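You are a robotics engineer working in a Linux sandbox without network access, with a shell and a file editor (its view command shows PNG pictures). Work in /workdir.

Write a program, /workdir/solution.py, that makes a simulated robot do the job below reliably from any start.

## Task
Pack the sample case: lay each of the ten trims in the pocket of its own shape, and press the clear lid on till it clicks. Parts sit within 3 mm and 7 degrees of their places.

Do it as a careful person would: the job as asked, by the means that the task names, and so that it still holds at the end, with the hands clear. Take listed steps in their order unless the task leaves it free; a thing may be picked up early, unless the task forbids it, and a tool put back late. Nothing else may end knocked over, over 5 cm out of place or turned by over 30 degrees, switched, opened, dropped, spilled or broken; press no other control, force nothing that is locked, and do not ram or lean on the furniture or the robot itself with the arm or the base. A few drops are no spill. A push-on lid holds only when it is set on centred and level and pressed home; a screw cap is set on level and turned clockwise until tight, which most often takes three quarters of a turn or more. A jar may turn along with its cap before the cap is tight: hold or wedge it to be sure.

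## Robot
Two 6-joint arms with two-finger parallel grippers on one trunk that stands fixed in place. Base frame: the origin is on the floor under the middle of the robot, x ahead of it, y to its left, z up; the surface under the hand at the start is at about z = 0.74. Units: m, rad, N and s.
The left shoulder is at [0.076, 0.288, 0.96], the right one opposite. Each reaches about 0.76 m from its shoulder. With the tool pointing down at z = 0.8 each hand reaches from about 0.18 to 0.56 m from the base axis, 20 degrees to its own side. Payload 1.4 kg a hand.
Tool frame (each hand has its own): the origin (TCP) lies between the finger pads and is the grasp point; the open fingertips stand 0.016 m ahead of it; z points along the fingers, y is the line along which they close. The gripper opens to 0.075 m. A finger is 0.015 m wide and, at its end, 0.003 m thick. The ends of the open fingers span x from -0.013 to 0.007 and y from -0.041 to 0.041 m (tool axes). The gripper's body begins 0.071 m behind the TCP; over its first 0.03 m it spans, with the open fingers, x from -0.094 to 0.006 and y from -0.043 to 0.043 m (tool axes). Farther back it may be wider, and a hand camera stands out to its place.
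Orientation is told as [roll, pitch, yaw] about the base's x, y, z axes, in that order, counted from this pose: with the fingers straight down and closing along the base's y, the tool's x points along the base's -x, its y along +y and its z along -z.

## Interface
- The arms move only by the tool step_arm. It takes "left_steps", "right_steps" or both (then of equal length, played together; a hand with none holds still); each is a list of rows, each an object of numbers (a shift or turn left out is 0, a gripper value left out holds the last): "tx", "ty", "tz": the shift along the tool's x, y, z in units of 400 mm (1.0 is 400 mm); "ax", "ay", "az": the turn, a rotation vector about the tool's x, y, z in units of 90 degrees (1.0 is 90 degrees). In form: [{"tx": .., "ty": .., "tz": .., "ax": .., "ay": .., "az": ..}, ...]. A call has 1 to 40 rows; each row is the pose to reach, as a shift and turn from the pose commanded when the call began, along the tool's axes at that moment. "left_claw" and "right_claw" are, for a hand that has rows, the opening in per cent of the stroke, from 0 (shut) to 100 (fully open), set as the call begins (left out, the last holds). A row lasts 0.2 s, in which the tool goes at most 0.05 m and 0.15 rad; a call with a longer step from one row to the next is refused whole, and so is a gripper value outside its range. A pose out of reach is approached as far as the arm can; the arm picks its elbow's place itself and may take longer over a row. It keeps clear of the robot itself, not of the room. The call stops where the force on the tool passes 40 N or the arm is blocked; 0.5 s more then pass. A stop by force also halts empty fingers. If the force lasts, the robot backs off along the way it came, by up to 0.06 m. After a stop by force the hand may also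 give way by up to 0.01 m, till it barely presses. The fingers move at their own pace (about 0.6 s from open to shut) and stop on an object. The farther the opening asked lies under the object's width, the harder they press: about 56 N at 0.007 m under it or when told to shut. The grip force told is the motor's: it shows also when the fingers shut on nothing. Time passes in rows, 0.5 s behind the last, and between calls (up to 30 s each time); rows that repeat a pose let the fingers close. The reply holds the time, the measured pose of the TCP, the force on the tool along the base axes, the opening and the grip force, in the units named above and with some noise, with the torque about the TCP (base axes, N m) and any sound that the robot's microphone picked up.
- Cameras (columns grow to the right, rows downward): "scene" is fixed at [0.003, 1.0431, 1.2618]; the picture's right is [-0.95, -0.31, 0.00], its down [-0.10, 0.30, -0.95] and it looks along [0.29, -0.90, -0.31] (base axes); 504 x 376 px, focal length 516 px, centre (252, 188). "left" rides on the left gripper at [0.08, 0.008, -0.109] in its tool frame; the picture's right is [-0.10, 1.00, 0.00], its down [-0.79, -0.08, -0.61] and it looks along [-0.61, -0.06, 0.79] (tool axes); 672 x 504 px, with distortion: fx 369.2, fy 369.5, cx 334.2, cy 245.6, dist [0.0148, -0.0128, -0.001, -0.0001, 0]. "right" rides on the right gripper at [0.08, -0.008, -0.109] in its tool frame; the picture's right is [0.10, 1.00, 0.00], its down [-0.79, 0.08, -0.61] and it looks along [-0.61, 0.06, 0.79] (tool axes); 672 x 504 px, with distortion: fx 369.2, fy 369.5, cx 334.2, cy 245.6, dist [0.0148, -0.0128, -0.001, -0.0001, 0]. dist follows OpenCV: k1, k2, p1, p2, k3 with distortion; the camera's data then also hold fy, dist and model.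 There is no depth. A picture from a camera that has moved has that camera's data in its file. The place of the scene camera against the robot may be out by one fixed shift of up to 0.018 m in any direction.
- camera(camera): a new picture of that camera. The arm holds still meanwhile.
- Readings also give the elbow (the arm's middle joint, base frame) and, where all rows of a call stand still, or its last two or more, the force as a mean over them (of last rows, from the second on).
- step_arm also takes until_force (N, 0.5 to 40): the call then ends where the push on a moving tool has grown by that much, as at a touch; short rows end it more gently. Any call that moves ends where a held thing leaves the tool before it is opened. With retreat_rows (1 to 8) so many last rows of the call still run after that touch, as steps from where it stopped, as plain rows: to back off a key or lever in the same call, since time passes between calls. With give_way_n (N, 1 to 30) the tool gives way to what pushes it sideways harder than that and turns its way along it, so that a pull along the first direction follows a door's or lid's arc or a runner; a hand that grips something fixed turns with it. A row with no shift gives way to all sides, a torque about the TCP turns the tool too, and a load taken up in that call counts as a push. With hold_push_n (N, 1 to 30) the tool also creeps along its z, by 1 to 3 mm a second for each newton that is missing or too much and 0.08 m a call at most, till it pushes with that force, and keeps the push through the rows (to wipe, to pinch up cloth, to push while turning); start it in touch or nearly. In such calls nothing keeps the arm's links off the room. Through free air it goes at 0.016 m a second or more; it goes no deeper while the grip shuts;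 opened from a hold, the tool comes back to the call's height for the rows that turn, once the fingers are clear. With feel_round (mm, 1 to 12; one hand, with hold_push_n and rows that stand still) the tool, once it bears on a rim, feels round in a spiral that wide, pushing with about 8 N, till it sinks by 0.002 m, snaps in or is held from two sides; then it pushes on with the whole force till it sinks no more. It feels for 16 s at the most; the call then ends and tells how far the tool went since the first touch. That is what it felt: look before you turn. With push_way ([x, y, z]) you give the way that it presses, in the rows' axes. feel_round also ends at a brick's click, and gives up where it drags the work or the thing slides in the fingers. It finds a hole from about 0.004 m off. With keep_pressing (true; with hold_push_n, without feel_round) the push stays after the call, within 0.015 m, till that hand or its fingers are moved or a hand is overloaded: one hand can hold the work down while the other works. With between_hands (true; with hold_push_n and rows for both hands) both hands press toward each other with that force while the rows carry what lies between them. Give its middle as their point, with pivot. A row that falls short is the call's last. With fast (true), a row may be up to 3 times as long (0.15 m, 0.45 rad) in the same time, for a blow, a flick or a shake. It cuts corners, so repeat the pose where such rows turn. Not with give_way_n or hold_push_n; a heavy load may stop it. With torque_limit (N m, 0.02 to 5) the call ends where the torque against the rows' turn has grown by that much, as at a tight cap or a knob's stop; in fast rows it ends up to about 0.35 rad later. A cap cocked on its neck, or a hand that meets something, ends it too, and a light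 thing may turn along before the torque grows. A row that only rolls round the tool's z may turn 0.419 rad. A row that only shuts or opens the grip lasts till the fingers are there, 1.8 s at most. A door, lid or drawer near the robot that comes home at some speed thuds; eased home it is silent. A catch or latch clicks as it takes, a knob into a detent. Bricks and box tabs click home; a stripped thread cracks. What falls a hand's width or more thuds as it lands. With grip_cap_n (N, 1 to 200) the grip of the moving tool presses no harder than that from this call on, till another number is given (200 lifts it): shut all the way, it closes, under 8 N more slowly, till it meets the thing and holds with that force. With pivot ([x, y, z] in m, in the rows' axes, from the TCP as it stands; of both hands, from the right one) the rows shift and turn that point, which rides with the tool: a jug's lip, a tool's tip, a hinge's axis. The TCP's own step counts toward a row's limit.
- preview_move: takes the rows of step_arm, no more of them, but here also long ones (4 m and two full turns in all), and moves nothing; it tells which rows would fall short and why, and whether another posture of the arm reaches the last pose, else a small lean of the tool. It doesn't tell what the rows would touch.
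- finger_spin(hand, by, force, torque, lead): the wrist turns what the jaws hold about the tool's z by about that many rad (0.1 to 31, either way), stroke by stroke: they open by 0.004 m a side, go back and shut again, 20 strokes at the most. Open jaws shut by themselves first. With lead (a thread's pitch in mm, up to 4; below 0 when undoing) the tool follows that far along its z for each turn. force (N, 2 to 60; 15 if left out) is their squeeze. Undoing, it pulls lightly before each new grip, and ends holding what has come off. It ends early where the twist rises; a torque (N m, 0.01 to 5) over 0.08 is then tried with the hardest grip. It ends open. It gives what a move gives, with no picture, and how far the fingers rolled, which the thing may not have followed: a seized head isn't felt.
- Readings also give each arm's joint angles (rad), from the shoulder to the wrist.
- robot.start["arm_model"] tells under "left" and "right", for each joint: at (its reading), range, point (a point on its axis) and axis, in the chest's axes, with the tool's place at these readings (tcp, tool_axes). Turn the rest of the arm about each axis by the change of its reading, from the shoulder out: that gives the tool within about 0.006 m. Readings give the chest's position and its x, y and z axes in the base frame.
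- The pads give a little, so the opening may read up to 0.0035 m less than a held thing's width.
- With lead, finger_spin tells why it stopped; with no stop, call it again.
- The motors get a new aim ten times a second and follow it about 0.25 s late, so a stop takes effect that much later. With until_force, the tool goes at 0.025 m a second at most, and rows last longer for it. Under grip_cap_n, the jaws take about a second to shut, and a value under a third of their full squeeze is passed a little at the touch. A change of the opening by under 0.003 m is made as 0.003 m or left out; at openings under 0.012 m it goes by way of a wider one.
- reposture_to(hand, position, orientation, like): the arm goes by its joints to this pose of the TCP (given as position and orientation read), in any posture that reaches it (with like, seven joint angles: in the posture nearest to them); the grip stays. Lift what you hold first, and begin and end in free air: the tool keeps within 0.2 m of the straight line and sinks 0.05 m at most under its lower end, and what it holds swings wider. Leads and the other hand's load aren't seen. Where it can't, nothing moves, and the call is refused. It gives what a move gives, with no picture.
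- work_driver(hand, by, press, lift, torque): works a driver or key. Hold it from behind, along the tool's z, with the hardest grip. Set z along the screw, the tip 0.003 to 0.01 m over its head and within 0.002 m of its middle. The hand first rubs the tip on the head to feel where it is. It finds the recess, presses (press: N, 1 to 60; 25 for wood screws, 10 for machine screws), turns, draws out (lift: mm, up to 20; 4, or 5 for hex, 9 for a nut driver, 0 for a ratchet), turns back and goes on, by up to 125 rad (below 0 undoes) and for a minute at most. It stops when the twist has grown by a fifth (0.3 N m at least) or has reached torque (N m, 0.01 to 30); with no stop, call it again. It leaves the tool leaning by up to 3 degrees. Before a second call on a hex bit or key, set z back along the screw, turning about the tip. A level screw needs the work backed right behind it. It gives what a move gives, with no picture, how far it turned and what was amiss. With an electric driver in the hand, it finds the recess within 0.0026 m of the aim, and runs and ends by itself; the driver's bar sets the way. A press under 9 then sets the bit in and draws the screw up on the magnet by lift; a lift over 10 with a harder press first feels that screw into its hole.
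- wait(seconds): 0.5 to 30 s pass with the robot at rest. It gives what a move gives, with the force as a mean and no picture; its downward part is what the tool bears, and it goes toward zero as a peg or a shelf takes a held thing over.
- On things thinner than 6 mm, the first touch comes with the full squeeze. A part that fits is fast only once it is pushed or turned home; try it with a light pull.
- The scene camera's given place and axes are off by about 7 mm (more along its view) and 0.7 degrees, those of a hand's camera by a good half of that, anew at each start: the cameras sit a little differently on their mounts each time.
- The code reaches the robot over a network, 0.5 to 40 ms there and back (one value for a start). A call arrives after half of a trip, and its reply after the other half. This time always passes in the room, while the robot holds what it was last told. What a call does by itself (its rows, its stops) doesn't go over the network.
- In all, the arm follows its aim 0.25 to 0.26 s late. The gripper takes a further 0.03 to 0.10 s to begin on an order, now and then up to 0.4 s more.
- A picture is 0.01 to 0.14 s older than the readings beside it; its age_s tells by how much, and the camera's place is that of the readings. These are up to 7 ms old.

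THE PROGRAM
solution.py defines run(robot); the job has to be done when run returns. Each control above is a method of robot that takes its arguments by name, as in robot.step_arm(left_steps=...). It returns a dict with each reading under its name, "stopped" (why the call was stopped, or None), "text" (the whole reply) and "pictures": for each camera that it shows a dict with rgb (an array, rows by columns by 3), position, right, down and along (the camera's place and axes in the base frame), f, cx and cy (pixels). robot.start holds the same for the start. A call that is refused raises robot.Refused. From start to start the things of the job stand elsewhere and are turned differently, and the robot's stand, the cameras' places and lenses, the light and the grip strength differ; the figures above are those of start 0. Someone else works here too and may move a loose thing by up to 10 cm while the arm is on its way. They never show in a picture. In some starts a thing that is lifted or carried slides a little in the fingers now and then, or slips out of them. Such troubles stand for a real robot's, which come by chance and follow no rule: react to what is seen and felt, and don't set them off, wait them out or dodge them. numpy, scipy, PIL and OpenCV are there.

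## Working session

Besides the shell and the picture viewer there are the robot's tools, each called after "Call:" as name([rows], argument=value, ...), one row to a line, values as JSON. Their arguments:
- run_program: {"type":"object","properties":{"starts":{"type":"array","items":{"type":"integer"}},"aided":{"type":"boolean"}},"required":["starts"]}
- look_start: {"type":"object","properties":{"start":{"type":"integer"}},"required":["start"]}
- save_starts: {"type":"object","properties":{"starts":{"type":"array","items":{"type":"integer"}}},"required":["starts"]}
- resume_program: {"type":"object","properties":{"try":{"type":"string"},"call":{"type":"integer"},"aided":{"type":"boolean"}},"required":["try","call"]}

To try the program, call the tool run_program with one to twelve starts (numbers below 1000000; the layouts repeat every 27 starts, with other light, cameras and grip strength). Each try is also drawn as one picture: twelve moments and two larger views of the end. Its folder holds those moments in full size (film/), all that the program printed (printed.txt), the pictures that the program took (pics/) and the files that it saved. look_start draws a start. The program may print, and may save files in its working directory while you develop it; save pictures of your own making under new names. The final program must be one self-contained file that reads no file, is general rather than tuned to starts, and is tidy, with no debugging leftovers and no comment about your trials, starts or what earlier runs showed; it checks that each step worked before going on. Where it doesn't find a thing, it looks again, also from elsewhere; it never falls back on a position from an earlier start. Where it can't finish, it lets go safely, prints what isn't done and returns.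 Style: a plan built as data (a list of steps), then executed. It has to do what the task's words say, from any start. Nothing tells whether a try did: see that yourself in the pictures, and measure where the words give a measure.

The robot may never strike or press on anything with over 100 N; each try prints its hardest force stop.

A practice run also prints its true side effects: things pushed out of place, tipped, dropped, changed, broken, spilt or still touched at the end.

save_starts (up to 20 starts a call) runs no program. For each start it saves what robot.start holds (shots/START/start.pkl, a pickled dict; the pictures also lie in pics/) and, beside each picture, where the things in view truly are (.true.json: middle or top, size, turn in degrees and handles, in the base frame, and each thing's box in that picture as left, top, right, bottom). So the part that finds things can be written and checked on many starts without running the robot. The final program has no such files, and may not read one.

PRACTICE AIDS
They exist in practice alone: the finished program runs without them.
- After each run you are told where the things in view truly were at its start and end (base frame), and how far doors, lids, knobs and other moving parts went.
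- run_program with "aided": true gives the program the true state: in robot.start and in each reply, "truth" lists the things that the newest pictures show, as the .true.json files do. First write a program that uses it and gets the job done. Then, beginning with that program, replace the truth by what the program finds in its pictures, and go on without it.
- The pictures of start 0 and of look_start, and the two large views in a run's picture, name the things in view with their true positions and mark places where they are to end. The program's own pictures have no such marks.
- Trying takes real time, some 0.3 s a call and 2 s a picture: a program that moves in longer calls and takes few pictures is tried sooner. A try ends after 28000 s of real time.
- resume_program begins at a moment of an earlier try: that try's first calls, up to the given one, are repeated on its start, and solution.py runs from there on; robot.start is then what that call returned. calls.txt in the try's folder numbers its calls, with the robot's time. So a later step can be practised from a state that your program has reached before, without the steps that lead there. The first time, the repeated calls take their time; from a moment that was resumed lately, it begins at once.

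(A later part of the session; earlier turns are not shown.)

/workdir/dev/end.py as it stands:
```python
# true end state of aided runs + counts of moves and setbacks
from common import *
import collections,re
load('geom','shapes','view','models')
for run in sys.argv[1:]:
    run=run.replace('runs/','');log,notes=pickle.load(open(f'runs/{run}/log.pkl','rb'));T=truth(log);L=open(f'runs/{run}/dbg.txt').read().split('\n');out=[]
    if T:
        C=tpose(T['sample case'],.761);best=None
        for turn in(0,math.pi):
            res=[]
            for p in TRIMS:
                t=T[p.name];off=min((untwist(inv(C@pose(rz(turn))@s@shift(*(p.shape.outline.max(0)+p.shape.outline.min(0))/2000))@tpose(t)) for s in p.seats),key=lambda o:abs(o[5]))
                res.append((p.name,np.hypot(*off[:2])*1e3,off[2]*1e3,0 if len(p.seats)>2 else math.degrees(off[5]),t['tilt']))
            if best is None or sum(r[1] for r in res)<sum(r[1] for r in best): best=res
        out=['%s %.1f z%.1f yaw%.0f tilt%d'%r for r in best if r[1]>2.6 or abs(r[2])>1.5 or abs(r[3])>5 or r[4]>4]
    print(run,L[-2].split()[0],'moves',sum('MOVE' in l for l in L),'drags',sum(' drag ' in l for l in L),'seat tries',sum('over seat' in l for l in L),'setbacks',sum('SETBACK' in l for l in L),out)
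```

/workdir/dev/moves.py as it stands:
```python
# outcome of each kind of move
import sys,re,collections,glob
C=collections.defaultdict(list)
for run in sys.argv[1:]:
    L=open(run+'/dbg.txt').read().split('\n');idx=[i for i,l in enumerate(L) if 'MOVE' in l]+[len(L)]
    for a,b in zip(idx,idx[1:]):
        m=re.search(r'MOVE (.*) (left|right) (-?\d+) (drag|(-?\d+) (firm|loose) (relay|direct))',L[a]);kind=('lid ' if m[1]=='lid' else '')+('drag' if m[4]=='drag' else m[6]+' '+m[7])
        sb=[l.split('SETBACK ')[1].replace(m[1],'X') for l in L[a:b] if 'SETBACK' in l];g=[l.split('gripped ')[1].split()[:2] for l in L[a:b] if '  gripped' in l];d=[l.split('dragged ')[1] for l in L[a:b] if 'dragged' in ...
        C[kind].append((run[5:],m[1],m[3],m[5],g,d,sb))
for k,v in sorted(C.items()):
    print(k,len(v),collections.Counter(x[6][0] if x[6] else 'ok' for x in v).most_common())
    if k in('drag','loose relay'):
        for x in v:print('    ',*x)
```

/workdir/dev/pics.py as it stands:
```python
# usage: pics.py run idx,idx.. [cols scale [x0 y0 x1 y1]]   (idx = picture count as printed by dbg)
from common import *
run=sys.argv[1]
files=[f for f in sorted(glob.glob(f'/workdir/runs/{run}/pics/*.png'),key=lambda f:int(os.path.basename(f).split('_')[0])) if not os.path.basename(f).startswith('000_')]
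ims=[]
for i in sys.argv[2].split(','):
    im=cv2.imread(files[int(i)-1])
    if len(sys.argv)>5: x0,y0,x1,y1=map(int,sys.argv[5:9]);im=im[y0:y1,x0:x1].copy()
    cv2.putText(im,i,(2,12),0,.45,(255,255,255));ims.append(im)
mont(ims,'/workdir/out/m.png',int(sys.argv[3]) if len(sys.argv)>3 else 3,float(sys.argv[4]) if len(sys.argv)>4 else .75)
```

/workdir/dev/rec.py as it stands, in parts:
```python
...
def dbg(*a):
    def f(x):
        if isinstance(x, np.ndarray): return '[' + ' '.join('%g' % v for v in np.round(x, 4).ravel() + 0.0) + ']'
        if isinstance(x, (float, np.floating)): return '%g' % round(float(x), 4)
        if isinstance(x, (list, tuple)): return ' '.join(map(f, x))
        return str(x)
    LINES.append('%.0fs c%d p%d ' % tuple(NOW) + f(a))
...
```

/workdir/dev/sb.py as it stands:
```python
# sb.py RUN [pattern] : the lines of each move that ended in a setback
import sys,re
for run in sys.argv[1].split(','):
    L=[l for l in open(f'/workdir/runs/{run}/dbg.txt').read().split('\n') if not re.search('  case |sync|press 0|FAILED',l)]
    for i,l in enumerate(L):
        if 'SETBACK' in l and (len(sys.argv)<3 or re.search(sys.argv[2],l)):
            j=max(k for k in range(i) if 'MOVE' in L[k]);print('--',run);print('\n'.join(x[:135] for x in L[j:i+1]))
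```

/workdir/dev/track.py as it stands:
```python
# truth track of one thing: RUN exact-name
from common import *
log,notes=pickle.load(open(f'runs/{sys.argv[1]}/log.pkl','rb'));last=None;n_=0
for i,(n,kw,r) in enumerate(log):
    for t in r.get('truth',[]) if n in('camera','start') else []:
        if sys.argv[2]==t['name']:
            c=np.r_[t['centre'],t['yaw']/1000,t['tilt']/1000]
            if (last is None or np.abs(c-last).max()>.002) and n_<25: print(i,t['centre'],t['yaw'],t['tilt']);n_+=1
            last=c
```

Call:
run_program(starts=[56,64,68,71,72,73,74,75,69], aided=true)

```text
start 56: the program ran to its end; ended at 765 s after 573 calls; force stops 0; side effects: none; picture: runs/033_start56/film.png
truly, at the start (base frame, m): sample case middle [0.38, 0.14, 0.75], turned -90.0 degrees; strap buckle middle [0.256, 0.159, 0.746], turned -26.0 degrees; round ring middle [0.38, -0.052, 0.745], turned -114.0 degrees; wedge cord lock middle [0.316, -0.08, 0.746], turned -179.0 degrees; strap slider middle [0.508, 0.375, 0.745], turned -8.0 degrees; triangle ring middle [0.256, 0.003, 0.745], turned -60.0 degrees; oval cord lock middle [0.384, 0.352, 0.746], turned 124.0 degrees; strap hook middle [0.664, -0.07, 0.745], turned -113.0 degrees; half-round ring middle [0.452, 0.452, 0.745], turned 115.0 degrees; ladder lock middle [0.601, -0.026, 0.745], turned -172.0 degrees; bell cord end middle [0.624, 0.345, 0.747], turned 107.0 degrees; sample case lid middle [0.557, 0.178, 0.764], turned -84.0 degrees; drum hood middle [0.335, -0.187, 0.75], turned -90.0 degrees; red toggle button middle [0.326, 0.451, 0.759], turned -90.0 degrees; blue toggle button middle [0.374, 0.451, 0.759], turned -90.0 degrees; baffle ring middle [0.43,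 -0.21, 0.749], turned -90.0 degrees
truly, at the end (base frame, m): sample case middle [0.38, 0.14, 0.75], turned -90.0 degrees; strap buckle middle [0.41, 0.241, 0.762], turned -90.0 degrees; round ring middle [0.41, 0.19, 0.761], turned -48.0 degrees; wedge cord lock middle [0.41, 0.14, 0.762], turned -90.0 degrees; strap slider middle [0.411, 0.091, 0.761], turned -90.0 degrees; triangle ring middle [0.411, 0.04, 0.761], turned -90.0 degrees; strap hook middle [0.349, 0.19, 0.761], turned -90.0 degrees; half-round ring middle [0.348, 0.141, 0.761], turned -90.0 degrees; ladder lock middle [0.35, 0.091, 0.761], turned -90.0 degrees; bell cord end middle [0.349, 0.04, 0.763], turned -90.0 degrees; sample case lid middle [0.38, 0.14, 0.776], turned 90.0 degrees; green toggle button middle [0.326, 0.499, 0.759], turned -90.0 degrees; red toggle button middle [0.326, 0.451, 0.759], turned -90.0 degrees; yellow toggle button middle [0.374, 0.499, 0.759], turned -90.0 degrees; blue toggle button middle [0.374, 0.451, 0.759], turned -90.0 degrees; button holder middle [0.35, 0.475, 0.745], turned -90.0 degrees
lay the strap hook in its pocket: the strap hook is not where it was
the case is packed and closed

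start 64: the program ran to its end; ended at 807 s after 568 calls; force stops 0; side effects: none; picture: runs/033_start64/film.png
truly, at the start (base frame, m): sample case middle [0.337, 0.088, 0.75], turned -90.0 degrees; strap buckle middle [0.337, 0.271, 0.746], turned 6.0 degrees; round ring middle [0.221, 0.021, 0.745], turned -81.0 degrees; wedge cord lock middle [0.325, -0.11, 0.746], turned 117.0 degrees; strap slider middle [0.249, 0.288, 0.745], turned 61.0 degrees; triangle ring middle [0.677, -0.178, 0.745], turned 64.0 degrees; oval cord lock middle [0.208, 0.112, 0.746], turned 68.0 degrees; strap hook middle [0.454, -0.084, 0.745], turned 24.0 degrees; half-round ring middle [0.519, 0.27, 0.745], turned 140.0 degrees; ladder lock middle [0.609, -0.11, 0.745], turned 127.0 degrees; bell cord end middle [0.637, 0.233, 0.747], turned -68.0 degrees; sample case lid middle [0.624, 0.085, 0.764], turned -175.0 degrees; drum hood middle [0.285, -0.237, 0.75], turned -90.0 degrees; baffle ring middle [0.38, -0.26, 0.749], turned -90.0 degrees; separator drum middle [0.471, -0.258, 0.776], turned -140.0 degrees; floor disc middle [0.252, -0.323, 0.745], turned -90.0 degrees
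truly, at the end (base frame, m): sample case middle [0.337, 0.087, 0.75], turned -90.0 degrees; strap buckle middle [0.366, 0.187, 0.762], turned -89.0 degrees; round ring middle [0.367, 0.138, 0.761], turned -74.0 degrees; wedge cord lock middle [0.368, 0.087, 0.762], turned -90.0 degrees; strap slider middle [0.367, 0.037, 0.761], turned 90.0 degrees; triangle ring middle [0.37, -0.012, 0.761], turned -89.0 degrees; oval cord lock middle [0.304, 0.188, 0.762], turned 90.0 degrees; strap hook middle [0.304, 0.137, 0.761], turned -90.0 degrees; half-round ring middle [0.304, 0.088, 0.761], turned -89.0 degrees; ladder lock middle [0.306, 0.036, 0.761], turned -89.0 degrees; bell cord end middle [0.305, -0.014, 0.763], turned -89.0 degrees; sample case lid middle [0.337, 0.087, 0.776], turned 91.0 degrees; green toggle button middle [0.276, 0.449, 0.759], turned -90.0 degrees; yellow toggle button middle [0.324, 0.449, 0.759], turned -90.0 degrees; toggle spring middle [0.28, 0.536, 0.753], turned -90.0 degrees; red toggle button middle [0.276, 0.401, 0.759], turned -90.0 degrees
lay the half-round ring in its pocket: the half-round ring is not where it was
the case is packed and closed

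start 68: the program ran to its end; ended at 875 s after 617 calls; force stops 0; side effects: none; picture: runs/033_start68/film.png
truly, at the start (base frame, m): sample case middle [0.352, -0.067, 0.75], turned -96.0 degrees; strap buckle middle [0.225, 0.029, 0.746], turned 169.0 degrees; round ring middle [0.44, -0.31, 0.745], turned 124.0 degrees; wedge cord lock middle [0.589, -0.249, 0.746], turned -93.0 degrees; strap slider middle [0.453, 0.277, 0.745], turned -1.0 degrees; triangle ring middle [0.33, -0.313, 0.745], turned 159.0 degrees; oval cord lock middle [0.636, 0.128, 0.746], turned 30.0 degrees; strap hook middle [0.242, -0.307, 0.745], turned -67.0 degrees; half-round ring middle [0.438, 0.123, 0.745], turned -26.0 degrees; ladder lock middle [0.625, -0.341, 0.745], turned -26.0 degrees; bell cord end middle [0.422, 0.187, 0.747], turned -90.0 degrees; sample case lid middle [0.58, -0.052, 0.764], turned 79.0 degrees; toggle spring middle [0.28, 0.422, 0.753], turned -90.0 degrees; toggle spring middle [0.28, 0.386, 0.753], turned -90.0 degrees; toggle spring middle [0.28, 0.458, 0.753], turned -90.0 degrees; spring holder middle [0.28, 0.44, 0.744], turned -90.0 degrees
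truly, at the end (base frame, m): sample case middle [0.352, -0.067, 0.75], turned -96.0 degrees; strap buckle middle [0.392, 0.03, 0.762], turned -96.0 degrees; round ring middle [0.387, -0.02, 0.761], turned 140.0 degrees; wedge cord lock middle [0.382, -0.07, 0.762], turned -95.0 degrees; strap slider middle [0.377, -0.121, 0.761], turned -96.0 degrees; triangle ring middle [0.374, -0.17, 0.761], turned -96.0 degrees; oval cord lock middle [0.331, 0.035, 0.762], turned -96.0 degrees; strap hook middle [0.326, -0.014, 0.761], turned -96.0 degrees; half-round ring middle [0.321, -0.065, 0.761], turned -96.0 degrees; ladder lock middle [0.317, -0.114, 0.761], turned -96.0 degrees; bell cord end middle [0.311, -0.165, 0.763], turned -96.0 degrees; sample case lid middle [0.352, -0.067, 0.776], turned 84.0 degrees; floor disc middle [0.252, -0.473, 0.745], turned -90.0 degrees; rotor middle [0.258, -0.551, 0.747], turned -70.0 degrees; spring holder middle [0.28, 0.44, 0.744], turned -90.0 degrees; small thumb nut middle [0.258, -0.615, 0.747], turned -90.0 degrees
the case is packed and closed

start 71: the program ran to its end; ended at 833 s after 591 calls; force stops 0; side effects: none; picture: runs/033_start71/film.png
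truly, at the start (base frame, m): sample case middle [0.394, 0.134, 0.75], turned -82.0 degrees; strap buckle middle [0.405, 0.355, 0.746], turned 140.0 degrees; round ring middle [0.427, -0.058, 0.745], turned -84.0 degrees; wedge cord lock middle [0.485, -0.045, 0.746], turned 90.0 degrees; strap slider middle [0.621, 0.175, 0.745], turned -52.0 degrees; triangle ring middle [0.36, -0.053, 0.745], turned 8.0 degrees; oval cord lock middle [0.305, 0.344, 0.746], turned -57.0 degrees; strap hook middle [0.294, -0.114, 0.745], turned 1.0 degrees; half-round ring middle [0.52, 0.462, 0.745], turned -23.0 degrees; ladder lock middle [0.613, -0.132, 0.745], turned 68.0 degrees; bell cord end middle [0.552, 0.188, 0.747], turned 74.0 degrees; sample case lid middle [0.665, 0.047, 0.764], turned 0.0 degrees; drum hood middle [0.335, -0.187, 0.75], turned -90.0 degrees; baffle ring middle [0.43, -0.21, 0.749], turned -90.0 degrees; red toggle button middle [0.326, 0.451, 0.759], turned -90.0 degrees; blue toggle button middle [0.374, 0.451, 0.759], turned -90.0 degrees
truly, at the end (base frame, m): sample case middle [0.393, 0.133, 0.75], turned -82.0 degrees; strap buckle middle [0.411, 0.236, 0.762], turned -82.0 degrees; round ring middle [0.416, 0.187, 0.761], turned -17.0 degrees; wedge cord lock middle [0.425, 0.138, 0.762], turned -79.0 degrees; strap slider middle [0.431, 0.089, 0.761], turned -82.0 degrees; triangle ring middle [0.44, 0.04, 0.761], turned -82.0 degrees; oval cord lock middle [0.35, 0.23, 0.762], turned -82.0 degrees; strap hook middle [0.356, 0.179, 0.761], turned -82.0 degrees; half-round ring middle [0.362, 0.13, 0.761], turned -82.0 degrees; ladder lock middle [0.37, 0.08, 0.761], turned -82.0 degrees; bell cord end middle [0.376, 0.03, 0.763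], turned -81.0 degrees; sample case lid middle [0.393, 0.133, 0.776], turned 98.0 degrees; green toggle button middle [0.326, 0.499, 0.759], turned -90.0 degrees; red toggle button middle [0.326, 0.451, 0.759], turned -90.0 degrees; yellow toggle button middle [0.374, 0.499, 0.759], turned -90.0 degrees; blue toggle button middle [0.374, 0.451, 0.759], turned -90.0 degrees
lay the ladder lock in its pocket: the ladder lock is not where it was
the case is packed and closed

start 72: the program ran to its end; ended at 873 s after 610 calls; force stops 0; side effects: none; picture: runs/033_start72/film.png
truly, at the start (base frame, m): sample case middle [0.33, -0.06, 0.75], turned -90.0 degrees; strap buckle middle [0.495, 0.156, 0.746], turned 150.0 degrees; round ring middle [0.355, -0.318, 0.745], turned -77.0 degrees; wedge cord lock middle [0.227, -0.235, 0.746], turned 71.0 degrees; strap slider middle [0.536, 0.27, 0.745], turned 113.0 degrees; triangle ring middle [0.242, -0.289, 0.745], turned 85.0 degrees; oval cord lock middle [0.437, 0.108, 0.746], turned 102.0 degrees; strap hook middle [0.451, -0.243, 0.745], turned 160.0 degrees; half-round ring middle [0.211, 0.002, 0.745], turned 26.0 degrees; ladder lock middle [0.54, -0.252, 0.745], turned 7.0 degrees; bell cord end middle [0.25, 0.111, 0.747], turned 89.0 degrees; sample case lid middle [0.607, -0.035, 0.764], turned 49.0 degrees; red toggle button middle [0.276, 0.251, 0.759], turned -90.0 degrees; blue toggle button middle [0.324, 0.251, 0.759], turned -90.0 degrees; button holder middle [0.3, 0.275, 0.745], turned -90.0 degrees; green toggle button middle [0.276, 0.299, 0.759], turned -90.0 degrees
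truly, at the end (base frame, m): sample case middle [0.33, -0.06, 0.75], turned -90.0 degrees; strap buckle middle [0.36, 0.039, 0.762], turned -90.0 degrees; round ring middle [0.36, -0.01, 0.761], turned -63.0 degrees; wedge cord lock middle [0.36, -0.06, 0.762], turned -89.0 degrees; strap slider middle [0.359, -0.109, 0.761], turned 90.0 degrees; triangle ring middle [0.361, -0.16, 0.761], turned -90.0 degrees; oval cord lock middle [0.298, 0.04, 0.762], turned 90.0 degrees; strap hook middle [0.297, -0.009, 0.761], turned -90.0 degrees; half-round ring middle [0.299, -0.061, 0.761], turned -89.0 degrees; ladder lock middle [0.299, -0.109, 0.761], turned -90.0 degrees; bell cord end middle [0.298, -0.16, 0.763], turned -90.0 degrees; sample case lid middle [0.33, -0.06, 0.776], turned 89.0 degrees; spring holder middle [0.28, 0.44, 0.744], turned -90.0 degrees; drum hood middle [0.285, -0.387, 0.75], turned -90.0 degrees; small thumb nut middle [0.258, -0.615, 0.747], turned -90.0 degrees; separator base middle [0.395, -0.605, 0.779], turned -90.0 degrees
lay the strap hook in its pocket: the strap hook is not where it was
the case is packed and closed

start 73: the program ran to its end; ended at 830 s after 597 calls; force stops 0; side effects: none; picture: runs/033_start73/film.png
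truly, at the start (base frame, m): sample case middle [0.33, 0.04, 0.75], turned -90.0 degrees; strap buckle middle [0.272, 0.226, 0.746], turned 112.0 degrees; round ring middle [0.416, -0.138, 0.745], turned 85.0 degrees; wedge cord lock middle [0.216, -0.053, 0.746], turned 91.0 degrees; strap slider middle [0.638, -0.002, 0.745], turned -161.0 degrees; triangle ring middle [0.285, -0.179, 0.745], turned 11.0 degrees; oval cord lock middle [0.448, 0.232, 0.746], turned 138.0 degrees; strap hook middle [0.587, -0.153, 0.745], turned -82.0 degrees; half-round ring middle [0.343, 0.267, 0.745], turned 61.0 degrees; ladder lock middle [0.531, -0.212, 0.745], turned -72.0 degrees; bell cord end middle [0.227, 0.292, 0.747], turned 174.0 degrees; sample case lid middle [0.522, 0.06, 0.764], turned -90.0 degrees; drum hood middle [0.285, -0.287, 0.75], turned -90.0 degrees; baffle ring middle [0.38, -0.31, 0.749], turned -90.0 degrees; separator drum middle [0.471, -0.308, 0.776], turned -140.0 degrees; floor disc middle [0.252, -0.373, 0.745], turned -90.0 degrees
truly, at the end (base frame, m): sample case middle [0.33, 0.04, 0.75], turned -90.0 degrees; strap buckle middle [0.36, 0.14, 0.762], turned -90.0 degrees; round ring middle [0.36, 0.09, 0.761], turned 122.0 degrees; wedge cord lock middle [0.362, 0.04, 0.762], turned -90.0 degrees; strap slider middle [0.36, -0.011, 0.761], turned -90.0 degrees; triangle ring middle [0.363, -0.06, 0.761], turned -90.0 degrees; oval cord lock middle [0.298, 0.141, 0.762], turned 89.0 degrees; strap hook middle [0.298, 0.09, 0.761], turned -90.0 degrees; half-round ring middle [0.298, 0.041, 0.761], turned -88.0 degrees; ladder lock middle [0.299, -0.01, 0.761], turned -89.0 degrees; bell cord end middle [0.298, -0.06, 0.763],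 turned -91.0 degrees; sample case lid middle [0.33, 0.04, 0.776], turned 90.0 degrees; separator base middle [0.395, -0.505, 0.779], turned -90.0 degrees; spring holder middle [0.28, 0.54, 0.744], turned -90.0 degrees; floor disc middle [0.252, -0.373, 0.745], turned -90.0 degrees; green toggle button middle [0.276, 0.399, 0.759], turned -90.0 degrees
the case is packed and closed

start 74: the program ran to its end; ended at 799 s after 568 calls; force stops 0; side effects: none; picture: runs/033_start74/film.png
truly, at the start (base frame, m): sample case middle [0.323, 0.043, 0.75], turned -92.0 degrees; strap buckle middle [0.281, 0.267, 0.746], turned 5.0 degrees; round ring middle [0.339, -0.193, 0.745], turned 131.0 degrees; wedge cord lock middle [0.625, -0.193, 0.746], turned -51.0 degrees; strap slider middle [0.356, 0.221, 0.745], turned 172.0 degrees; triangle ring middle [0.446, -0.102, 0.745], turned 122.0 degrees; oval cord lock middle [0.544, 0.289, 0.746], turned -6.0 degrees; strap hook middle [0.205, -0.037, 0.745], turned -90.0 degrees; half-round ring middle [0.218, 0.231, 0.745], turned 161.0 degrees; ladder lock middle [0.259, -0.16, 0.745], turned -166.0 degrees; bell cord end middle [0.501, 0.427, 0.747], turned 9.0 degrees; sample case lid middle [0.628, 0.036, 0.764], turned -20.0 degrees; blue toggle button middle [0.324, 0.351, 0.759], turned -90.0 degrees; red toggle button middle [0.276, 0.351, 0.759], turned -90.0 degrees; button holder middle [0.3, 0.375, 0.745], turned -90.0 degrees; drum hood middle [0.285, -0.287, 0.75], turned -90.0 degrees
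truly, at the end (base frame, m): sample case middle [0.322, 0.043, 0.75], turned -92.0 degrees; strap buckle middle [0.357, 0.142, 0.762], turned -92.0 degrees; round ring middle [0.356, 0.093, 0.761], turned -7.0 degrees; wedge cord lock middle [0.353, 0.043, 0.762], turned -92.0 degrees; strap slider middle [0.352, -0.009, 0.761], turned 88.0 degrees; triangle ring middle [0.352, -0.058, 0.761], turned -92.0 degrees; oval cord lock middle [0.294, 0.145, 0.762], turned 87.0 degrees; strap hook middle [0.291, 0.094, 0.761], turned -91.0 degrees; half-round ring middle [0.291, 0.045, 0.761], turned -91.0 degrees; ladder lock middle [0.29, -0.005, 0.761], turned -92.0 degrees; bell cord end middle [0.289, -0.054, 0.763], turned -92.0 degrees; sample case lid middle [0.322, 0.043, 0.776], turned 88.0 degrees; toggle spring middle [0.28, 0.486, 0.753], turned -90.0 degrees; spring holder middle [0.28, 0.54, 0.744], turned -90.0 degrees; green toggle button middle [0.276, 0.399, 0.759], turned -90.0 degrees; rotor middle [0.258, -0.451, 0.747], turned -70.0 degrees
the case is packed and closed

start 75: the program ran to its end; ended at 1504 s after 978 calls; force stops 0; side effects: none; picture: runs/033_start75/film.png
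truly, at the start (base frame, m): sample case middle [0.273, 0.029, 0.75], turned -88.0 degrees; strap buckle middle [0.395, 0.145, 0.746], turned -167.0 degrees; round ring middle [0.327, -0.184, 0.745], turned 69.0 degrees; wedge cord lock middle [0.571, -0.247, 0.746], turned 16.0 degrees; strap slider middle [0.559, 0.232, 0.745], turned 118.0 degrees; triangle ring middle [0.395, 0.06, 0.745], turned -49.0 degrees; oval cord lock middle [0.419, 0.294, 0.746], turned 73.0 degrees; strap hook middle [0.493, -0.208, 0.745], turned -137.0 degrees; half-round ring middle [0.408, 0.235, 0.745], turned -61.0 degrees; ladder lock middle [0.402, -0.133, 0.745], turned -102.0 degrees; bell cord end middle [0.347, 0.226, 0.747], turned 1.0 degrees; sample case lid middle [0.601, -0.015, 0.764], turned 32.0 degrees; blue toggle button middle [0.274, 0.351, 0.759], turned -90.0 degrees; drum hood middle [0.235, -0.287, 0.75], turned -90.0 degrees; red toggle button middle [0.226, 0.351, 0.759], turned -90.0 degrees; baffle ring middle [0.33, -0.31, 0.749], turned -90.0 degrees
truly, at the end (base frame, m): sample case middle [0.273, 0.029, 0.75], turned -88.0 degrees; strap buckle middle [0.3, 0.129, 0.762], turned -89.0 degrees; round ring middle [0.302, 0.081, 0.761], turned -65.0 degrees; wedge cord lock middle [0.304, 0.03, 0.762], turned -88.0 degrees; strap slider middle [0.305, -0.02, 0.761], turned 92.0 degrees; triangle ring middle [0.308, -0.069, 0.761], turned -88.0 degrees; oval cord lock middle [0.238, 0.127, 0.762], turned 93.0 degrees; strap hook middle [0.241, 0.079, 0.761], turned -88.0 degrees; half-round ring middle [0.241, 0.029, 0.761], turned -86.0 degrees; ladder lock middle [0.244, -0.022, 0.761], turned -88.0 degrees; bell cord end middle [0.245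, -0.071, 0.763], turned -87.0 degrees; sample case lid middle [0.273, 0.029, 0.776], turned 91.0 degrees; separator base middle [0.345, -0.505, 0.779], turned -90.0 degrees; small thumb nut middle [0.208, -0.515, 0.747], turned -90.0 degrees; yellow toggle button middle [0.274, 0.399, 0.759], turned -90.0 degrees; green toggle button middle [0.226, 0.399, 0.759], turned -90.0 degrees
lay the strap hook in its pocket: the strap hook is not where it was
lay the wedge cord lock in its pocket: the wedge cord lock was not gripped
lay the wedge cord lock in its pocket: the wedge cord lock is not where it was
lay the wedge cord lock in its pocket: the wedge cord lock is not where it was
lay the wedge cord lock in its pocket: the wedge cord lock is not where it was
press the lid on: not every trim is in its pocket
lay the wedge cord lock in its pocket: the wedge cord lock is not where it was
lay the wedge cord lock in its pocket: the wedge cord lock is not where it was
lay the wedge cord lock in its pocket: the wedge cord lock is not where it was
lay the wedge cord lock in its pocket: the wedge cord lock is not where it was
press the lid on: not every trim is in its pocket
lay the wedge cord lock in its pocket: the wedge cord lock is not where it was
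lay the wedge cord lock in its pocket: the wedge cord lock is not where it was
lay the wedge cord lock in its pocket: the wedge cord lock is not where it was
lay the wedge cord lock in its pocket: the wedge cord lock is not where it was
press the lid on: not every trim is in its pocket
lay the wedge cord lock in its pocket: the wedge cord lock is not where it was
lay the wedge cord lock in its pocket: the wedge cord lock is not where it was
the case is packed and closed

start 69: the program ran to its end; ended at 1134 s after 790 calls; force stops 0; side effects: none; picture: runs/033_start69/film.png
truly, at the start (base frame, m): sample case middle [0.398, 0.124, 0.75], turned -95.0 degrees; strap buckle middle [0.401, 0.341, 0.746], turned 8.0 degrees; round ring middle [0.279, 0.256, 0.745], turned 9.0 degrees; wedge cord lock middle [0.548, -0.092, 0.746], turned -177.0 degrees; strap slider middle [0.593, 0.356, 0.745], turned 33.0 degrees; triangle ring middle [0.312, -0.061, 0.745], turned -132.0 degrees; oval cord lock middle [0.486, 0.316, 0.746], turned 60.0 degrees; strap hook middle [0.71, -0.048, 0.745], turned 163.0 degrees; half-round ring middle [0.479, 0.468, 0.745], turned 161.0 degrees; ladder lock middle [0.404, -0.061, 0.745], turned -79.0 degrees; bell cord end middle [0.716, 0.39, 0.747], turned -85.0 degrees; sample case lid middle [0.682, 0.13, 0.764], turned 14.0 degrees; drum hood middle [0.335, -0.187, 0.75], turned -90.0 degrees; red toggle button middle [0.326, 0.451, 0.759], turned -90.0 degrees; baffle ring middle [0.43, -0.21, 0.749], turned -90.0 degrees; floor disc middle [0.302, -0.273, 0.745], turned -90.0 degrees
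truly, at the end (base frame, m): sample case middle [0.398, 0.124, 0.75], turned -95.0 degrees; strap buckle middle [0.438, 0.221, 0.762], turned -95.0 degrees; round ring middle [0.434, 0.172, 0.761], turned 26.0 degrees; wedge cord lock middle [0.43, 0.121, 0.762], turned -97.0 degrees; strap slider middle [0.423, 0.072, 0.761], turned -95.0 degrees; triangle ring middle [0.42, 0.022, 0.761], turned -94.0 degrees; strap hook middle [0.371, 0.177, 0.761], turned -95.0 degrees; half-round ring middle [0.366, 0.126, 0.761], turned -95.0 degrees; ladder lock middle [0.363, 0.077, 0.761], turned -95.0 degrees; bell cord end middle [0.358, 0.028, 0.763], turned -95.0 degrees; sample case lid middle [0.398, 0.124, 0.776], turned -95.0 degrees; red toggle button middle [0.326, 0.451, 0.759], turned -90.0 degrees; button holder middle [0.35, 0.475, 0.745], turned -90.0 degrees; catch cup middle [0.33, -0.6, 0.758], turned -90.0 degrees; battery middle [0.425, -0.57, 0.765], turned -90.0 degrees; rotor middle [0.308, -0.351, 0.747], turned -70.0 degrees
lay the bell cord end in its pocket: the bell cord end did not follow the fingertips
the case is packed and closed
```

```bash
cd /workdir; export PYTHONPATH=$PYTHONPATH:dev; cp -r src src_033; python dev/end.py runs/033_start*; python dev/moves.py runs/033_start* | cut -c1-220; grep -n "wedge" runs/033_start75/dbg.txt | cut -c1-150 | head -50; python dev/track.py 033_start75 "wedge cord lock"
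```

```text
033_start56 755s moves 15 drags 0 seat tries 14 setbacks 1 []
033_start64 797s moves 15 drags 0 seat tries 11 setbacks 1 []
033_start68 864s moves 14 drags 0 seat tries 17 setbacks 0 []
033_start69 1124s moves 27 drags 13 seat tries 12 setbacks 1 []
033_start71 822s moves 15 drags 0 seat tries 16 setbacks 1 ['oval cord lock 2.8 z0.0 yaw0 tilt0']
033_start72 862s moves 15 drags 0 seat tries 12 setbacks 1 []
033_start73 818s moves 16 drags 0 seat tries 11 setbacks 0 []
033_start74 788s moves 14 drags 0 seat tries 12 setbacks 0 []
033_start75 1492s moves 29 drags 15 seat tries 14 setbacks 15 []
drag 28 [('ok', 14), ('the X is not where it was', 13), ('the X did not follow the fingertips', 1)]
     033_start69 bell cord end 56 None [] ['[-0.0087 -0.0016 -0.0001] [-0.0124 -0.008 0]'] []
     033_start69 bell cord end 56 None [] ['[-0.0099 -0.003 -0.0001] [-0.0123 -0.008 0]'] []
     033_start69 bell cord end 51 None [] ['[-0.0063 -0.0018 -0.0001] [-0.0124 -0.008 0]'] []
     033_start69 bell cord end 56 None [] ['[-0.0093 -0.002 0.0001] [-0.0124 -0.0079 0]'] []
     033_start69 bell cord end 51 None [] ['[-0.0094 -0.0023 0] [-0.0125 -0.0079 0]'] []
     033_start69 bell cord end 46 None [] ['[-0.0006 0.0006 0.0001] [-0.0125 -0.0079 0]'] ['the X did not follow the fingertips']
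     033_start69 bell cord end 56 None [] ['[-0.011 -0.0034 0.0002] [-0.0125 -0.0079 0]'] []
     033_start69 bell cord end 51 None [] ['[-0.0093 -0.0041 0] [-0.0125 -0.0079 0]'] []
     033_start69 bell cord end 32 None [] ['[-0.0089 0.0017 0] [-0.0122 -0.0015 0]'] []
     033_start69 bell cord end 32 None [] ['[-0.0091 -0.0031 0] [-0.0125 -0.0078 0]'] []
     033_start69 bell cord end 32 None [] ['[-0.0082 -0.0008 0.0002] [-0.0125 -0.0078 0]'] []
     033_start69 strap hook 56 None [] ['[-0.0152 -0.0092 -0.0007] [-0.0209 -0.008 0]'] []
     033_start69 strap hook 51 None [] ['[-0.0149 -0.0076 -0.0004] [-0.0208 -0.0079 0]'] []
     033_start75 wedge cord lock 32 None [] [] ['the X is not where it was']
     033_start75 wedge cord lock 32 None [] [] ['the X is not where it was']
     033_start75 wedge cord lock 32 None [] [] ['the X is not where it was']
     033_start75 wedge cord lock 32 None [] [] ['the X is not where it was']
     033_start75 wedge cord lock 32 None [] [] ['the X is not where it was']
     033_start75 wedge cord lock 32 None [] [] ['the X is not where it was']
     033_start75 wedge cord lock 32 None [] [] ['the X is not where it was']
     033_start75 wedge cord lock 32 None [] [] ['the X is not where it was']
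     033_start75 wedge cord lock 32 None [] [] ['the X is not where it was']
     033_start75 wedge cord lock 32 None [] [] ['the X is not where it was']
     033_start75 wedge cord lock 32 None [] [] ['the X is not where it was']
     033_start75 wedge cord lock 32 None [] [] ['the X is not where it was']
     033_start75 wedge cord lock 32 None [] [] ['the X is not where it was']
     033_start75 wedge cord lock 32 None [] ['[-0.0124 0.0105 -0.0004] [-0.0142 0.0156 0]'] []
     033_start75 wedge cord lock 40 None [] ['[-0.0106 0.0033 -0.0006] [-0.0146 0.0152 0]'] []
firm direct 92 [('ok', 91), ('the X is not where it was', 1)]
firm relay 21 [('ok', 17), ('the X is not where it was', 3), ('the X was not gripped', 1)]
lid firm direct 9 [('ok', 9)]
lid firm relay 5 [('ok', 5)]
loose relay 5 [('ok', 4), ('the X is not where it was', 1)]
     033_start56 strap hook 51 7 [['0.0067', '0.0096']] [] ['the X is not where it was']
     033_start68 ladder lock 51 82 [['0.0385', '0.0417']] [] []
     033_start69 bell cord end 51 7 [['0.0179', '0.0199']] [] []
     033_start69 strap hook 51 98 [['0.0465', '0.0477']] [] []
     033_start72 strap slider 51 172 [['0.0314', '0.0348']] [] []
6:126s c91 p26 found wedge cord lock 0.8983 [0.5706 -0.2479 0.7399] 16 0.0005
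205:572s c401 p88 MOVE wedge cord lock right 41 0 firm relay 4.3066
207:588s c409 p89   refit wedge cord lock 0.97 0.97 1 [-0.3 -0.9 0.4 -5.1 -0.8 -10.6]
209:593s c412 p90   refit wedge cord lock 0.93 0.93 1 [0.2 0 0.3 -2.3 0.3 -0.9]
212:599s c418 p90 SETBACK the wedge cord lock was not gripped
213:599s c418 p90 FAILED lay the wedge cord lock in its pocket the wedge cord lock was not gripped
214:604s c423 p91 found wedge cord lock 0.683 [0.5789 -0.2808 0.7403] 9 0.0055
215:604s c423 p91 MOVE wedge cord lock right 32 drag 2.0067
216:616s c428 p92   refit wedge cord lock 0.86 0.86 1 [1.5 2 0.1 -0.9 2.4 -10]
218:620s c431 p93   refit wedge cord lock 0.48 0.36 0.74 [0 0.6 0.3 -2.3 0.8 4.1]
219:620s c431 p93 SETBACK the wedge cord lock is not where it was
220:620s c431 p93 FAILED lay the wedge cord lock in its pocket the wedge cord lock is not where it was
221:635s c443 p95 found wedge cord lock 0.7652 [0.5802 -0.2799 0.7403] 11 0.0036
222:635s c443 p95 MOVE wedge cord lock right 32 drag 2.0066
223:648s c448 p96   refit wedge cord lock 0.86 0.86 1 [0.1 1.9 0.1 -0.9 2.3 -47.4]
225:652s c451 p97   refit wedge cord lock 0.56 0.46 0.77 [-0.2 0.5 0.1 -1.2 2.2 8.4]
226:652s c451 p97 SETBACK the wedge cord lock is not where it was
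227:652s c451 p97 FAILED lay the wedge cord lock in its pocket the wedge cord lock is not where it was
228:664s c460 p98 found wedge cord lock 0.691 [0.5802 -0.2804 0.7403] 9 0.0045
229:664s c460 p98 MOVE wedge cord lock right 32 drag 2.0066
230:677s c465 p99   refit wedge cord lock 0.87 0.87 1 [0 1.9 0.1 -0.7 2.4 -7.2]
232:681s c468 p100   refit wedge cord lock 0.52 0.4 0.75 [0.2 0.7 0.3 -2.2 0.8 -0.6]
233:681s c468 p100 SETBACK the wedge cord lock is not where it was
234:681s c468 p100 FAILED lay the wedge cord lock in its pocket the wedge cord lock is not where it was
258:772s c528 p112 found wedge cord lock 0.6739 [0.5801 -0.2795 0.7403] 9 0.0053
259:772s c528 p112 MOVE wedge cord lock right 32 drag 1.9538
260:786s c533 p113   refit wedge cord lock 0.86 0.86 1 [0.5 1.3 0 -0.7 1.8 -4.1]
262:790s c536 p114   refit wedge cord lock 0.57 0.5 0.78 [0.7 0.5 0.4 0 -1 -38.1]
263:790s c536 p114 SETBACK the wedge cord lock is not where it was
264:790s c536 p114 FAILED lay the wedge cord lock in its pocket the wedge cord lock is not where it was
265:802s c545 p115 found wedge cord lock 0.8979 [0.5813 -0.2782 0.7401] 7 0.0019
266:802s c545 p115 MOVE wedge cord lock right 32 drag 1.9547
267:815s c550 p116   refit wedge cord lock 0.92 0.92 1 [-0.3 0.2 0.2 0.1 -0.5 -1.1]
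269:819s c553 p117   refit wedge cord lock 0.56 0.46 0.79 [0.1 0.6 0.4 0.1 0.1 -0.4]
270:819s c553 p117 SETBACK the wedge cord lock is not where it was
271:819s c553 p117 FAILED lay the wedge cord lock in its pocket the wedge cord lock is not where it was
272:832s c562 p118 found wedge cord lock 0.9071 [0.5811 -0.2778 0.74] 7 0.0017
273:832s c562 p118 MOVE wedge cord lock right 32 drag 1.9544
274:845s c567 p119   refit wedge cord lock 0.93 0.93 1 [0.1 0 0.2 0.3 -0.1 -3.3]
276:849s c570 p120   refit wedge cord lock 0.56 0.43 0.75 [-0.2 0.2 0.3 0.1 0 -2.6]
277:849s c570 p120 SETBACK the wedge cord lock is not where it was
278:849s c570 p120 FAILED lay the wedge cord lock in its pocket the wedge cord lock is not where it was
279:861s c579 p121 found wedge cord lock 0.9033 [0.5809 -0.2781 0.74] 7 0.0018
280:861s c579 p121 MOVE wedge cord lock right 32 drag 1.9541
281:874s c584 p122   refit wedge cord lock 0.93 0.93 1 [0.3 0.4 0.3 0 -0.7 -0.1]
283:878s c587 p123   refit wedge cord lock 0.54 0.45 0.76 [-0.1 0.3 0.2 -0.5 0.1 -5.3]
284:878s c587 p123 SETBACK the wedge cord lock is not where it was
285:878s c587 p123 FAILED lay the wedge cord lock in its pocket the wedge cord lock is not where it was
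286:890s c596 p124 found wedge cord lock 0.9023 [0.5812 -0.2783 0.74] 7 0.0019
310:976s c649 p135 MOVE wedge cord lock right 32 drag 1.9547
0 [0.571, -0.247, 0.746] 16.0 0
423 [0.578, -0.277, 0.748] 7.0 5
536 [0.58, -0.276, 0.746] 7.0 0
819 [0.568, -0.265, 0.746] 8.0 0
838 [0.557, -0.261, 0.746] 7.0 0
859 [0.507, -0.197, 0.794] 96.0 8
868 [0.511, -0.189, 0.746] 98.0 0
887 [0.309, 0.031, 0.807] -89.0 1
890 [0.304, 0.03, 0.777] -88.0 0
893 [0.303, 0.03, 0.763] -88.0 0
```

```bash
cd /workdir; export PYTHONPATH=$PYTHONPATH:dev; sed -n 205,213p runs/033_start75/dbg.txt | cut -c1-150; python dev/pics.py 033_start75 89,90,91,92,93,117 3 0.8; python dev/sb.py 033_start56,033_start71,033_start72,033_start64 | cut -c1-140
```

```text
572s c401 p88 MOVE wedge cord lock right 41 0 firm relay 4.3066
580s c404 p88   sync True [1 6 -10 20 0 1]
588s c409 p89   refit wedge cord lock 0.97 0.97 1 [-0.3 -0.9 0.4 -5.1 -0.8 -10.6]
593s c411 p89   landed [0.5 1.2 1.7] dq [-2 -1 -8 6 10 2] lag [8 27 19 -18 -24 -11]
593s c412 p90   refit wedge cord lock 0.93 0.93 1 [0.2 0 0.3 -2.3 0.3 -0.9]
597s c414 p90   landed [0.2 0.6 0.3] dq [0 1 -4 3 1 -1] lag [7 25 21 -20 -23 -9]
598s c416 p90   gripped 0 0.0236 37.3
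599s c418 p90 SETBACK the wedge cord lock was not gripped
599s c418 p90 FAILED lay the wedge cord lock in its pocket the wedge cord lock was not gripped
-- 033_start56
604s c454 p98 MOVE strap hook right 51 7 loose relay 7.0739
613s c457 p99   refit strap hook 0.85 0.85 1 [1.1 -0.8 0.4 2.4 -1.2 -4.4]
618s c459 p99   landed [0.1 1 1.2] dq [0 -1 -4 5 6 1] lag [7 29 16 -16 -22 -15]
618s c460 p100   refit strap hook 0.82 0.49 1 [1 -4.6 0.4 -5.8 -1.3 6.6]
622s c462 p100   landed [0.1 0.7 1.4] dq [1 -4 4 -4 -3 -2] lag [6 32 11 -12 -18 -13]
627s c464 p100   landed [-1.8 -0.4 -1.8] dq [0 -2 8 0 1 1] lag [6 32 5 -13 -20 -15]
628s c466 p100   gripped 0.0067 0.0096 51.8
634s c473 p101   held 0.47 0.15 0.57 [0.9 -1.9 -1.5 20.2 -13.9 7.3]
634s c473 p101   held again True 0.66 0.89 [10.4 -19.7 -0.8 -154.9 15.9 1675.3]
638s c475 p101   landed [-0.8 0.4 -2.4] dq [-1 5 -2 2 9 -5] lag [8 25 15 -15 -27 -9]
642s c477 p101   landed [-0.4 0.3 1] dq [1 -5 6 -6 -1 4] lag [6 30 8 -9 -22 -14]
645s c482 p102   refit strap hook 0.46 0.46 1 [16.1 8.6 0.4 -5.8 5.7 -1539.2]
645s c482 p102 found strap hook 0.7562 [0.4119 -0.061 0.741] -126 0.0056
645s c482 p102 SETBACK the strap hook is not where it was
-- 033_start71
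564s c409 p90 MOVE ladder lock right 35 0 firm relay 3.9225
582s c417 p91   refit ladder lock 0.99 0.99 1 [-1.1 0.9 -0.2 -2.2 1.6 2.3]
586s c419 p91   landed [0 1.9 2.8] dq [1 -1 -10 11 4 -2] lag [6 25 26 -28 -17 -11]
586s c420 p92   refit ladder lock 0.14 0 1 [-2.2 -1.1 0.2 0.9 -0.5 374.6]
586s c420 p92 found ladder lock 0.8839 [0.6193 -0.0777 0.7401] 65 0.0029
586s c420 p92 SETBACK the ladder lock is not where it was
-- 033_start72
471s c323 p64 MOVE strap hook right 0 90 firm direct 0.0001
489s c331 p65   refit strap hook 0.91 0.91 1 [0.3 -0.8 0 0.7 -2.1 3.1]
493s c333 p65   landed [1.7 0.7 2.9] dq [1 -2 -11 10 -3 -1] lag [4 24 20 -17 16 -13]
493s c334 p66   refit strap hook 0.21 0 1 [1.6 2.7 -0.1 -0.2 0.1 24.3]
493s c334 p66 found strap hook 0.9349 [0.488 -0.1828 0.7405] 161 0.0027
493s c334 p66 SETBACK the strap hook is not where it was
-- 033_start64
369s c268 p62 MOVE half-round ring left 0 90 firm relay 2.5815
388s c276 p63   refit half-round ring 0.99 0.99 1 [-1.2 0 -0.2 -0.1 -1.1 0.2]
392s c278 p63   landed [1.8 0.6 2.4] dq [2 -1 -8 5 -2 -4] lag [-7 26 17 -16 -12 14]
392s c279 p64   refit half-round ring 0 0 1 [0 0 0 0 0 0]
392s c279 p64 SETBACK the half-round ring is not where it was
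```

View /workdir/out/m.png

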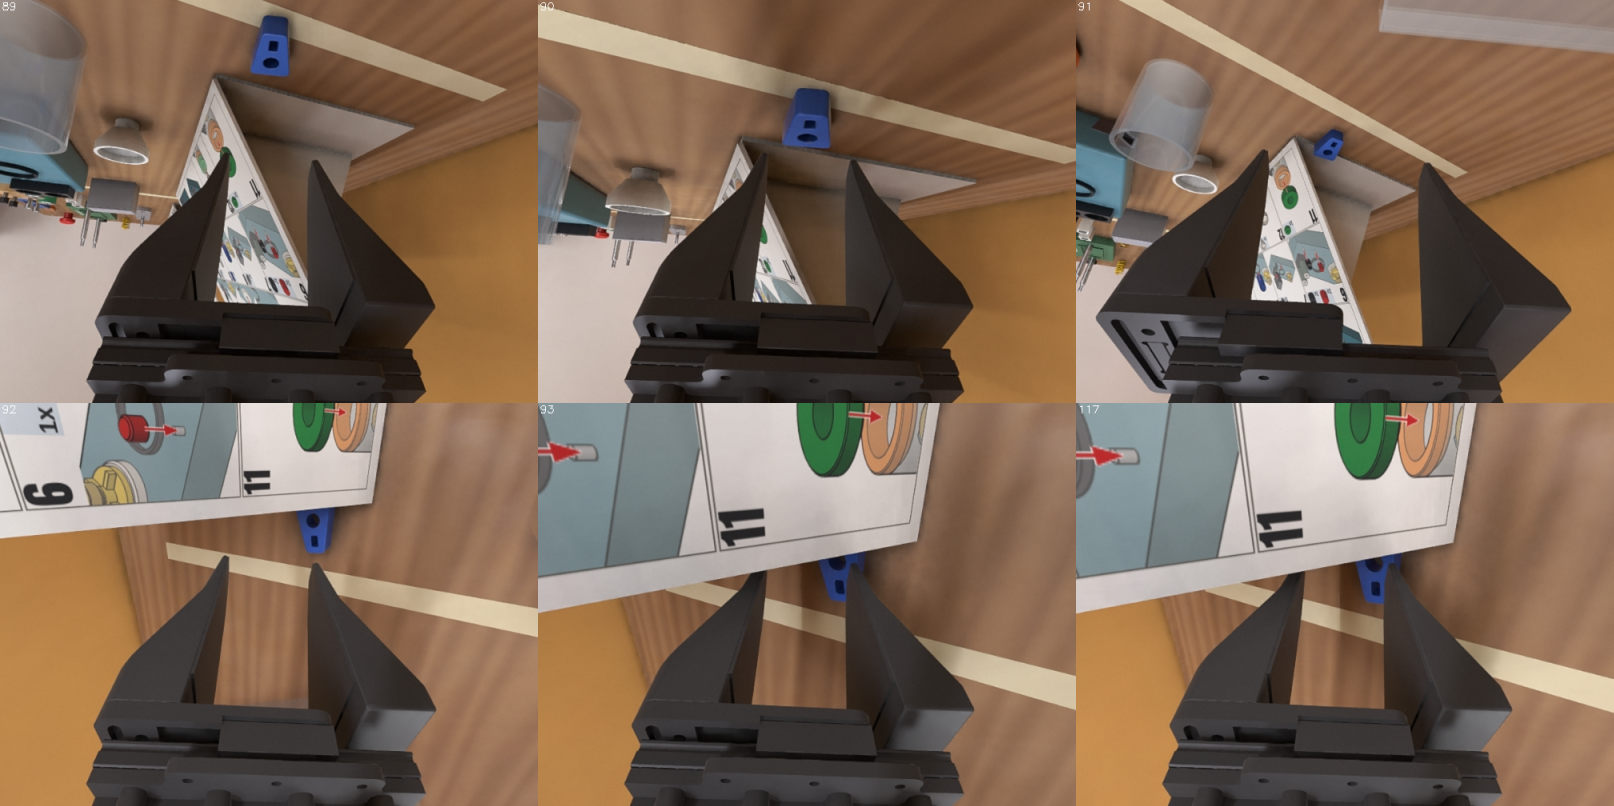

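```bash
cd /workdir; export PYTHONPATH=$PYTHONPATH:dev; cat > dev/grips.py <<'E'
import sys,re,collections
C=collections.defaultdict(list)
for run in sys.argv[1:]:
    try:L=open(run+'/dbg.txt').read().split('\n')
    except Exception: continue
    idx=[i for i,l in enumerate(L) if 'MOVE' in l]+[len(L)]
    for a,b in zip(idx,idx[1:]):
        m=re.search(r'MOVE (.*) (left|right) (-?\d+) (-?\d+) (firm) (relay|direct)',L[a])
        g=[l.split('gripped ')[1].split()[:2] for l in L[a:b] if '  gripped' in l]
        if not m or not g: continue
        d=(float(g[0][0])-float(g[0][1]))*1e3;slip=any('left the tool' in l for l in L[a:b]);again=any('held again True' in l for l in L[a:b])
        C[m[1],0 if m[1]=='round ring' else int(m[4])].append('%s:%.0f%s%s'%(m[3],d,'S'*slip,'a'*again))
for k,v in sorted(C.items()): print(k,len(v),' '.join(x for x in v if not re.fullmatch(r'(0|10|20|-12):-[012]',x)))
E
python dev/grips.py runs/02[09]_start* runs/03[013]_start*
```

```text
('bell cord end', 0) 23 35:-2 0:-2a 35:-2 51:-2 0:-2a 41:-2 0:-2a 35:-2 28:-2 0:-2a
('bell cord end', 90) 8 35:-1 0:-1a -24:-1 35:-1 0:-1a
('half-round ring', 0) 7 28:-2 28:-1 -18:-1 20:-1a
('half-round ring', 90) 21 28:-2a -24:-1 -24:-2
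('ladder lock', 0) 25 28:-1 28:-1 35:-2 35:-1 28:-1 46:-1
('ladder lock', 90) 10 46:-2 41:-2 41:-2 51:-2 35:-2
('lid', 0) 2 35:-0a 51:-1
('lid', 90) 49 10:-0a 51:-1 0:-0a 46:-0a 51:-1 51:-1 46:-1 51:-0 35:-0 41:-0 51:-0 51:-0 35:-1 -24:-0 41:-0 35:-0
('oval cord lock', 0) 7 28:-1 35:-2 -18:-1 -30:-1
('oval cord lock', 90) 21 -12:-1a -24:-1a 35:-2S 41:-1
('round ring', 0) 27 28:-2 46:-1 -24:-1 -24:-1a 41:-1 -18:-1 -18:-1 -18:-1 -18:-1
('strap buckle', 0) 15 
('strap buckle', 90) 12 10:-1S 35:-1 -18:-1 -12:-1a
('strap hook', 0) 8 46:-5 41:-5 20:-5 41:-5 -12:-5a -18:-5a 20:-5 -24:-5
('strap hook', 90) 24 28:-2 28:-2 41:-2 28:-2 51:-2 28:-2 28:-2 -18:-1
('strap slider', 0) 4 35:-2 51:-2a -18:-1
('strap slider', 90) 25 51:-2 35:-2 46:-2 0:-2a 35:-2 35:-2 28:-2 28:-2 41:-2
('triangle ring', 29) 6 41:-1 -18:-1
('triangle ring', 90) 19 35:-1 0:-31
('triangle ring', 151) 4 
('wedge cord lock', 0) 9 -24:0 20:-3a 20:-24 35:-5a -18:1 41:-24 41:-6a
('wedge cord lock', 90) 27 10:-1a 0:-1a 10:-1Sa 10:-1a 28:-1 41:-2 28:-2a 28:-1 0:-1a 28:-1a -30:-1 -30:-1
```

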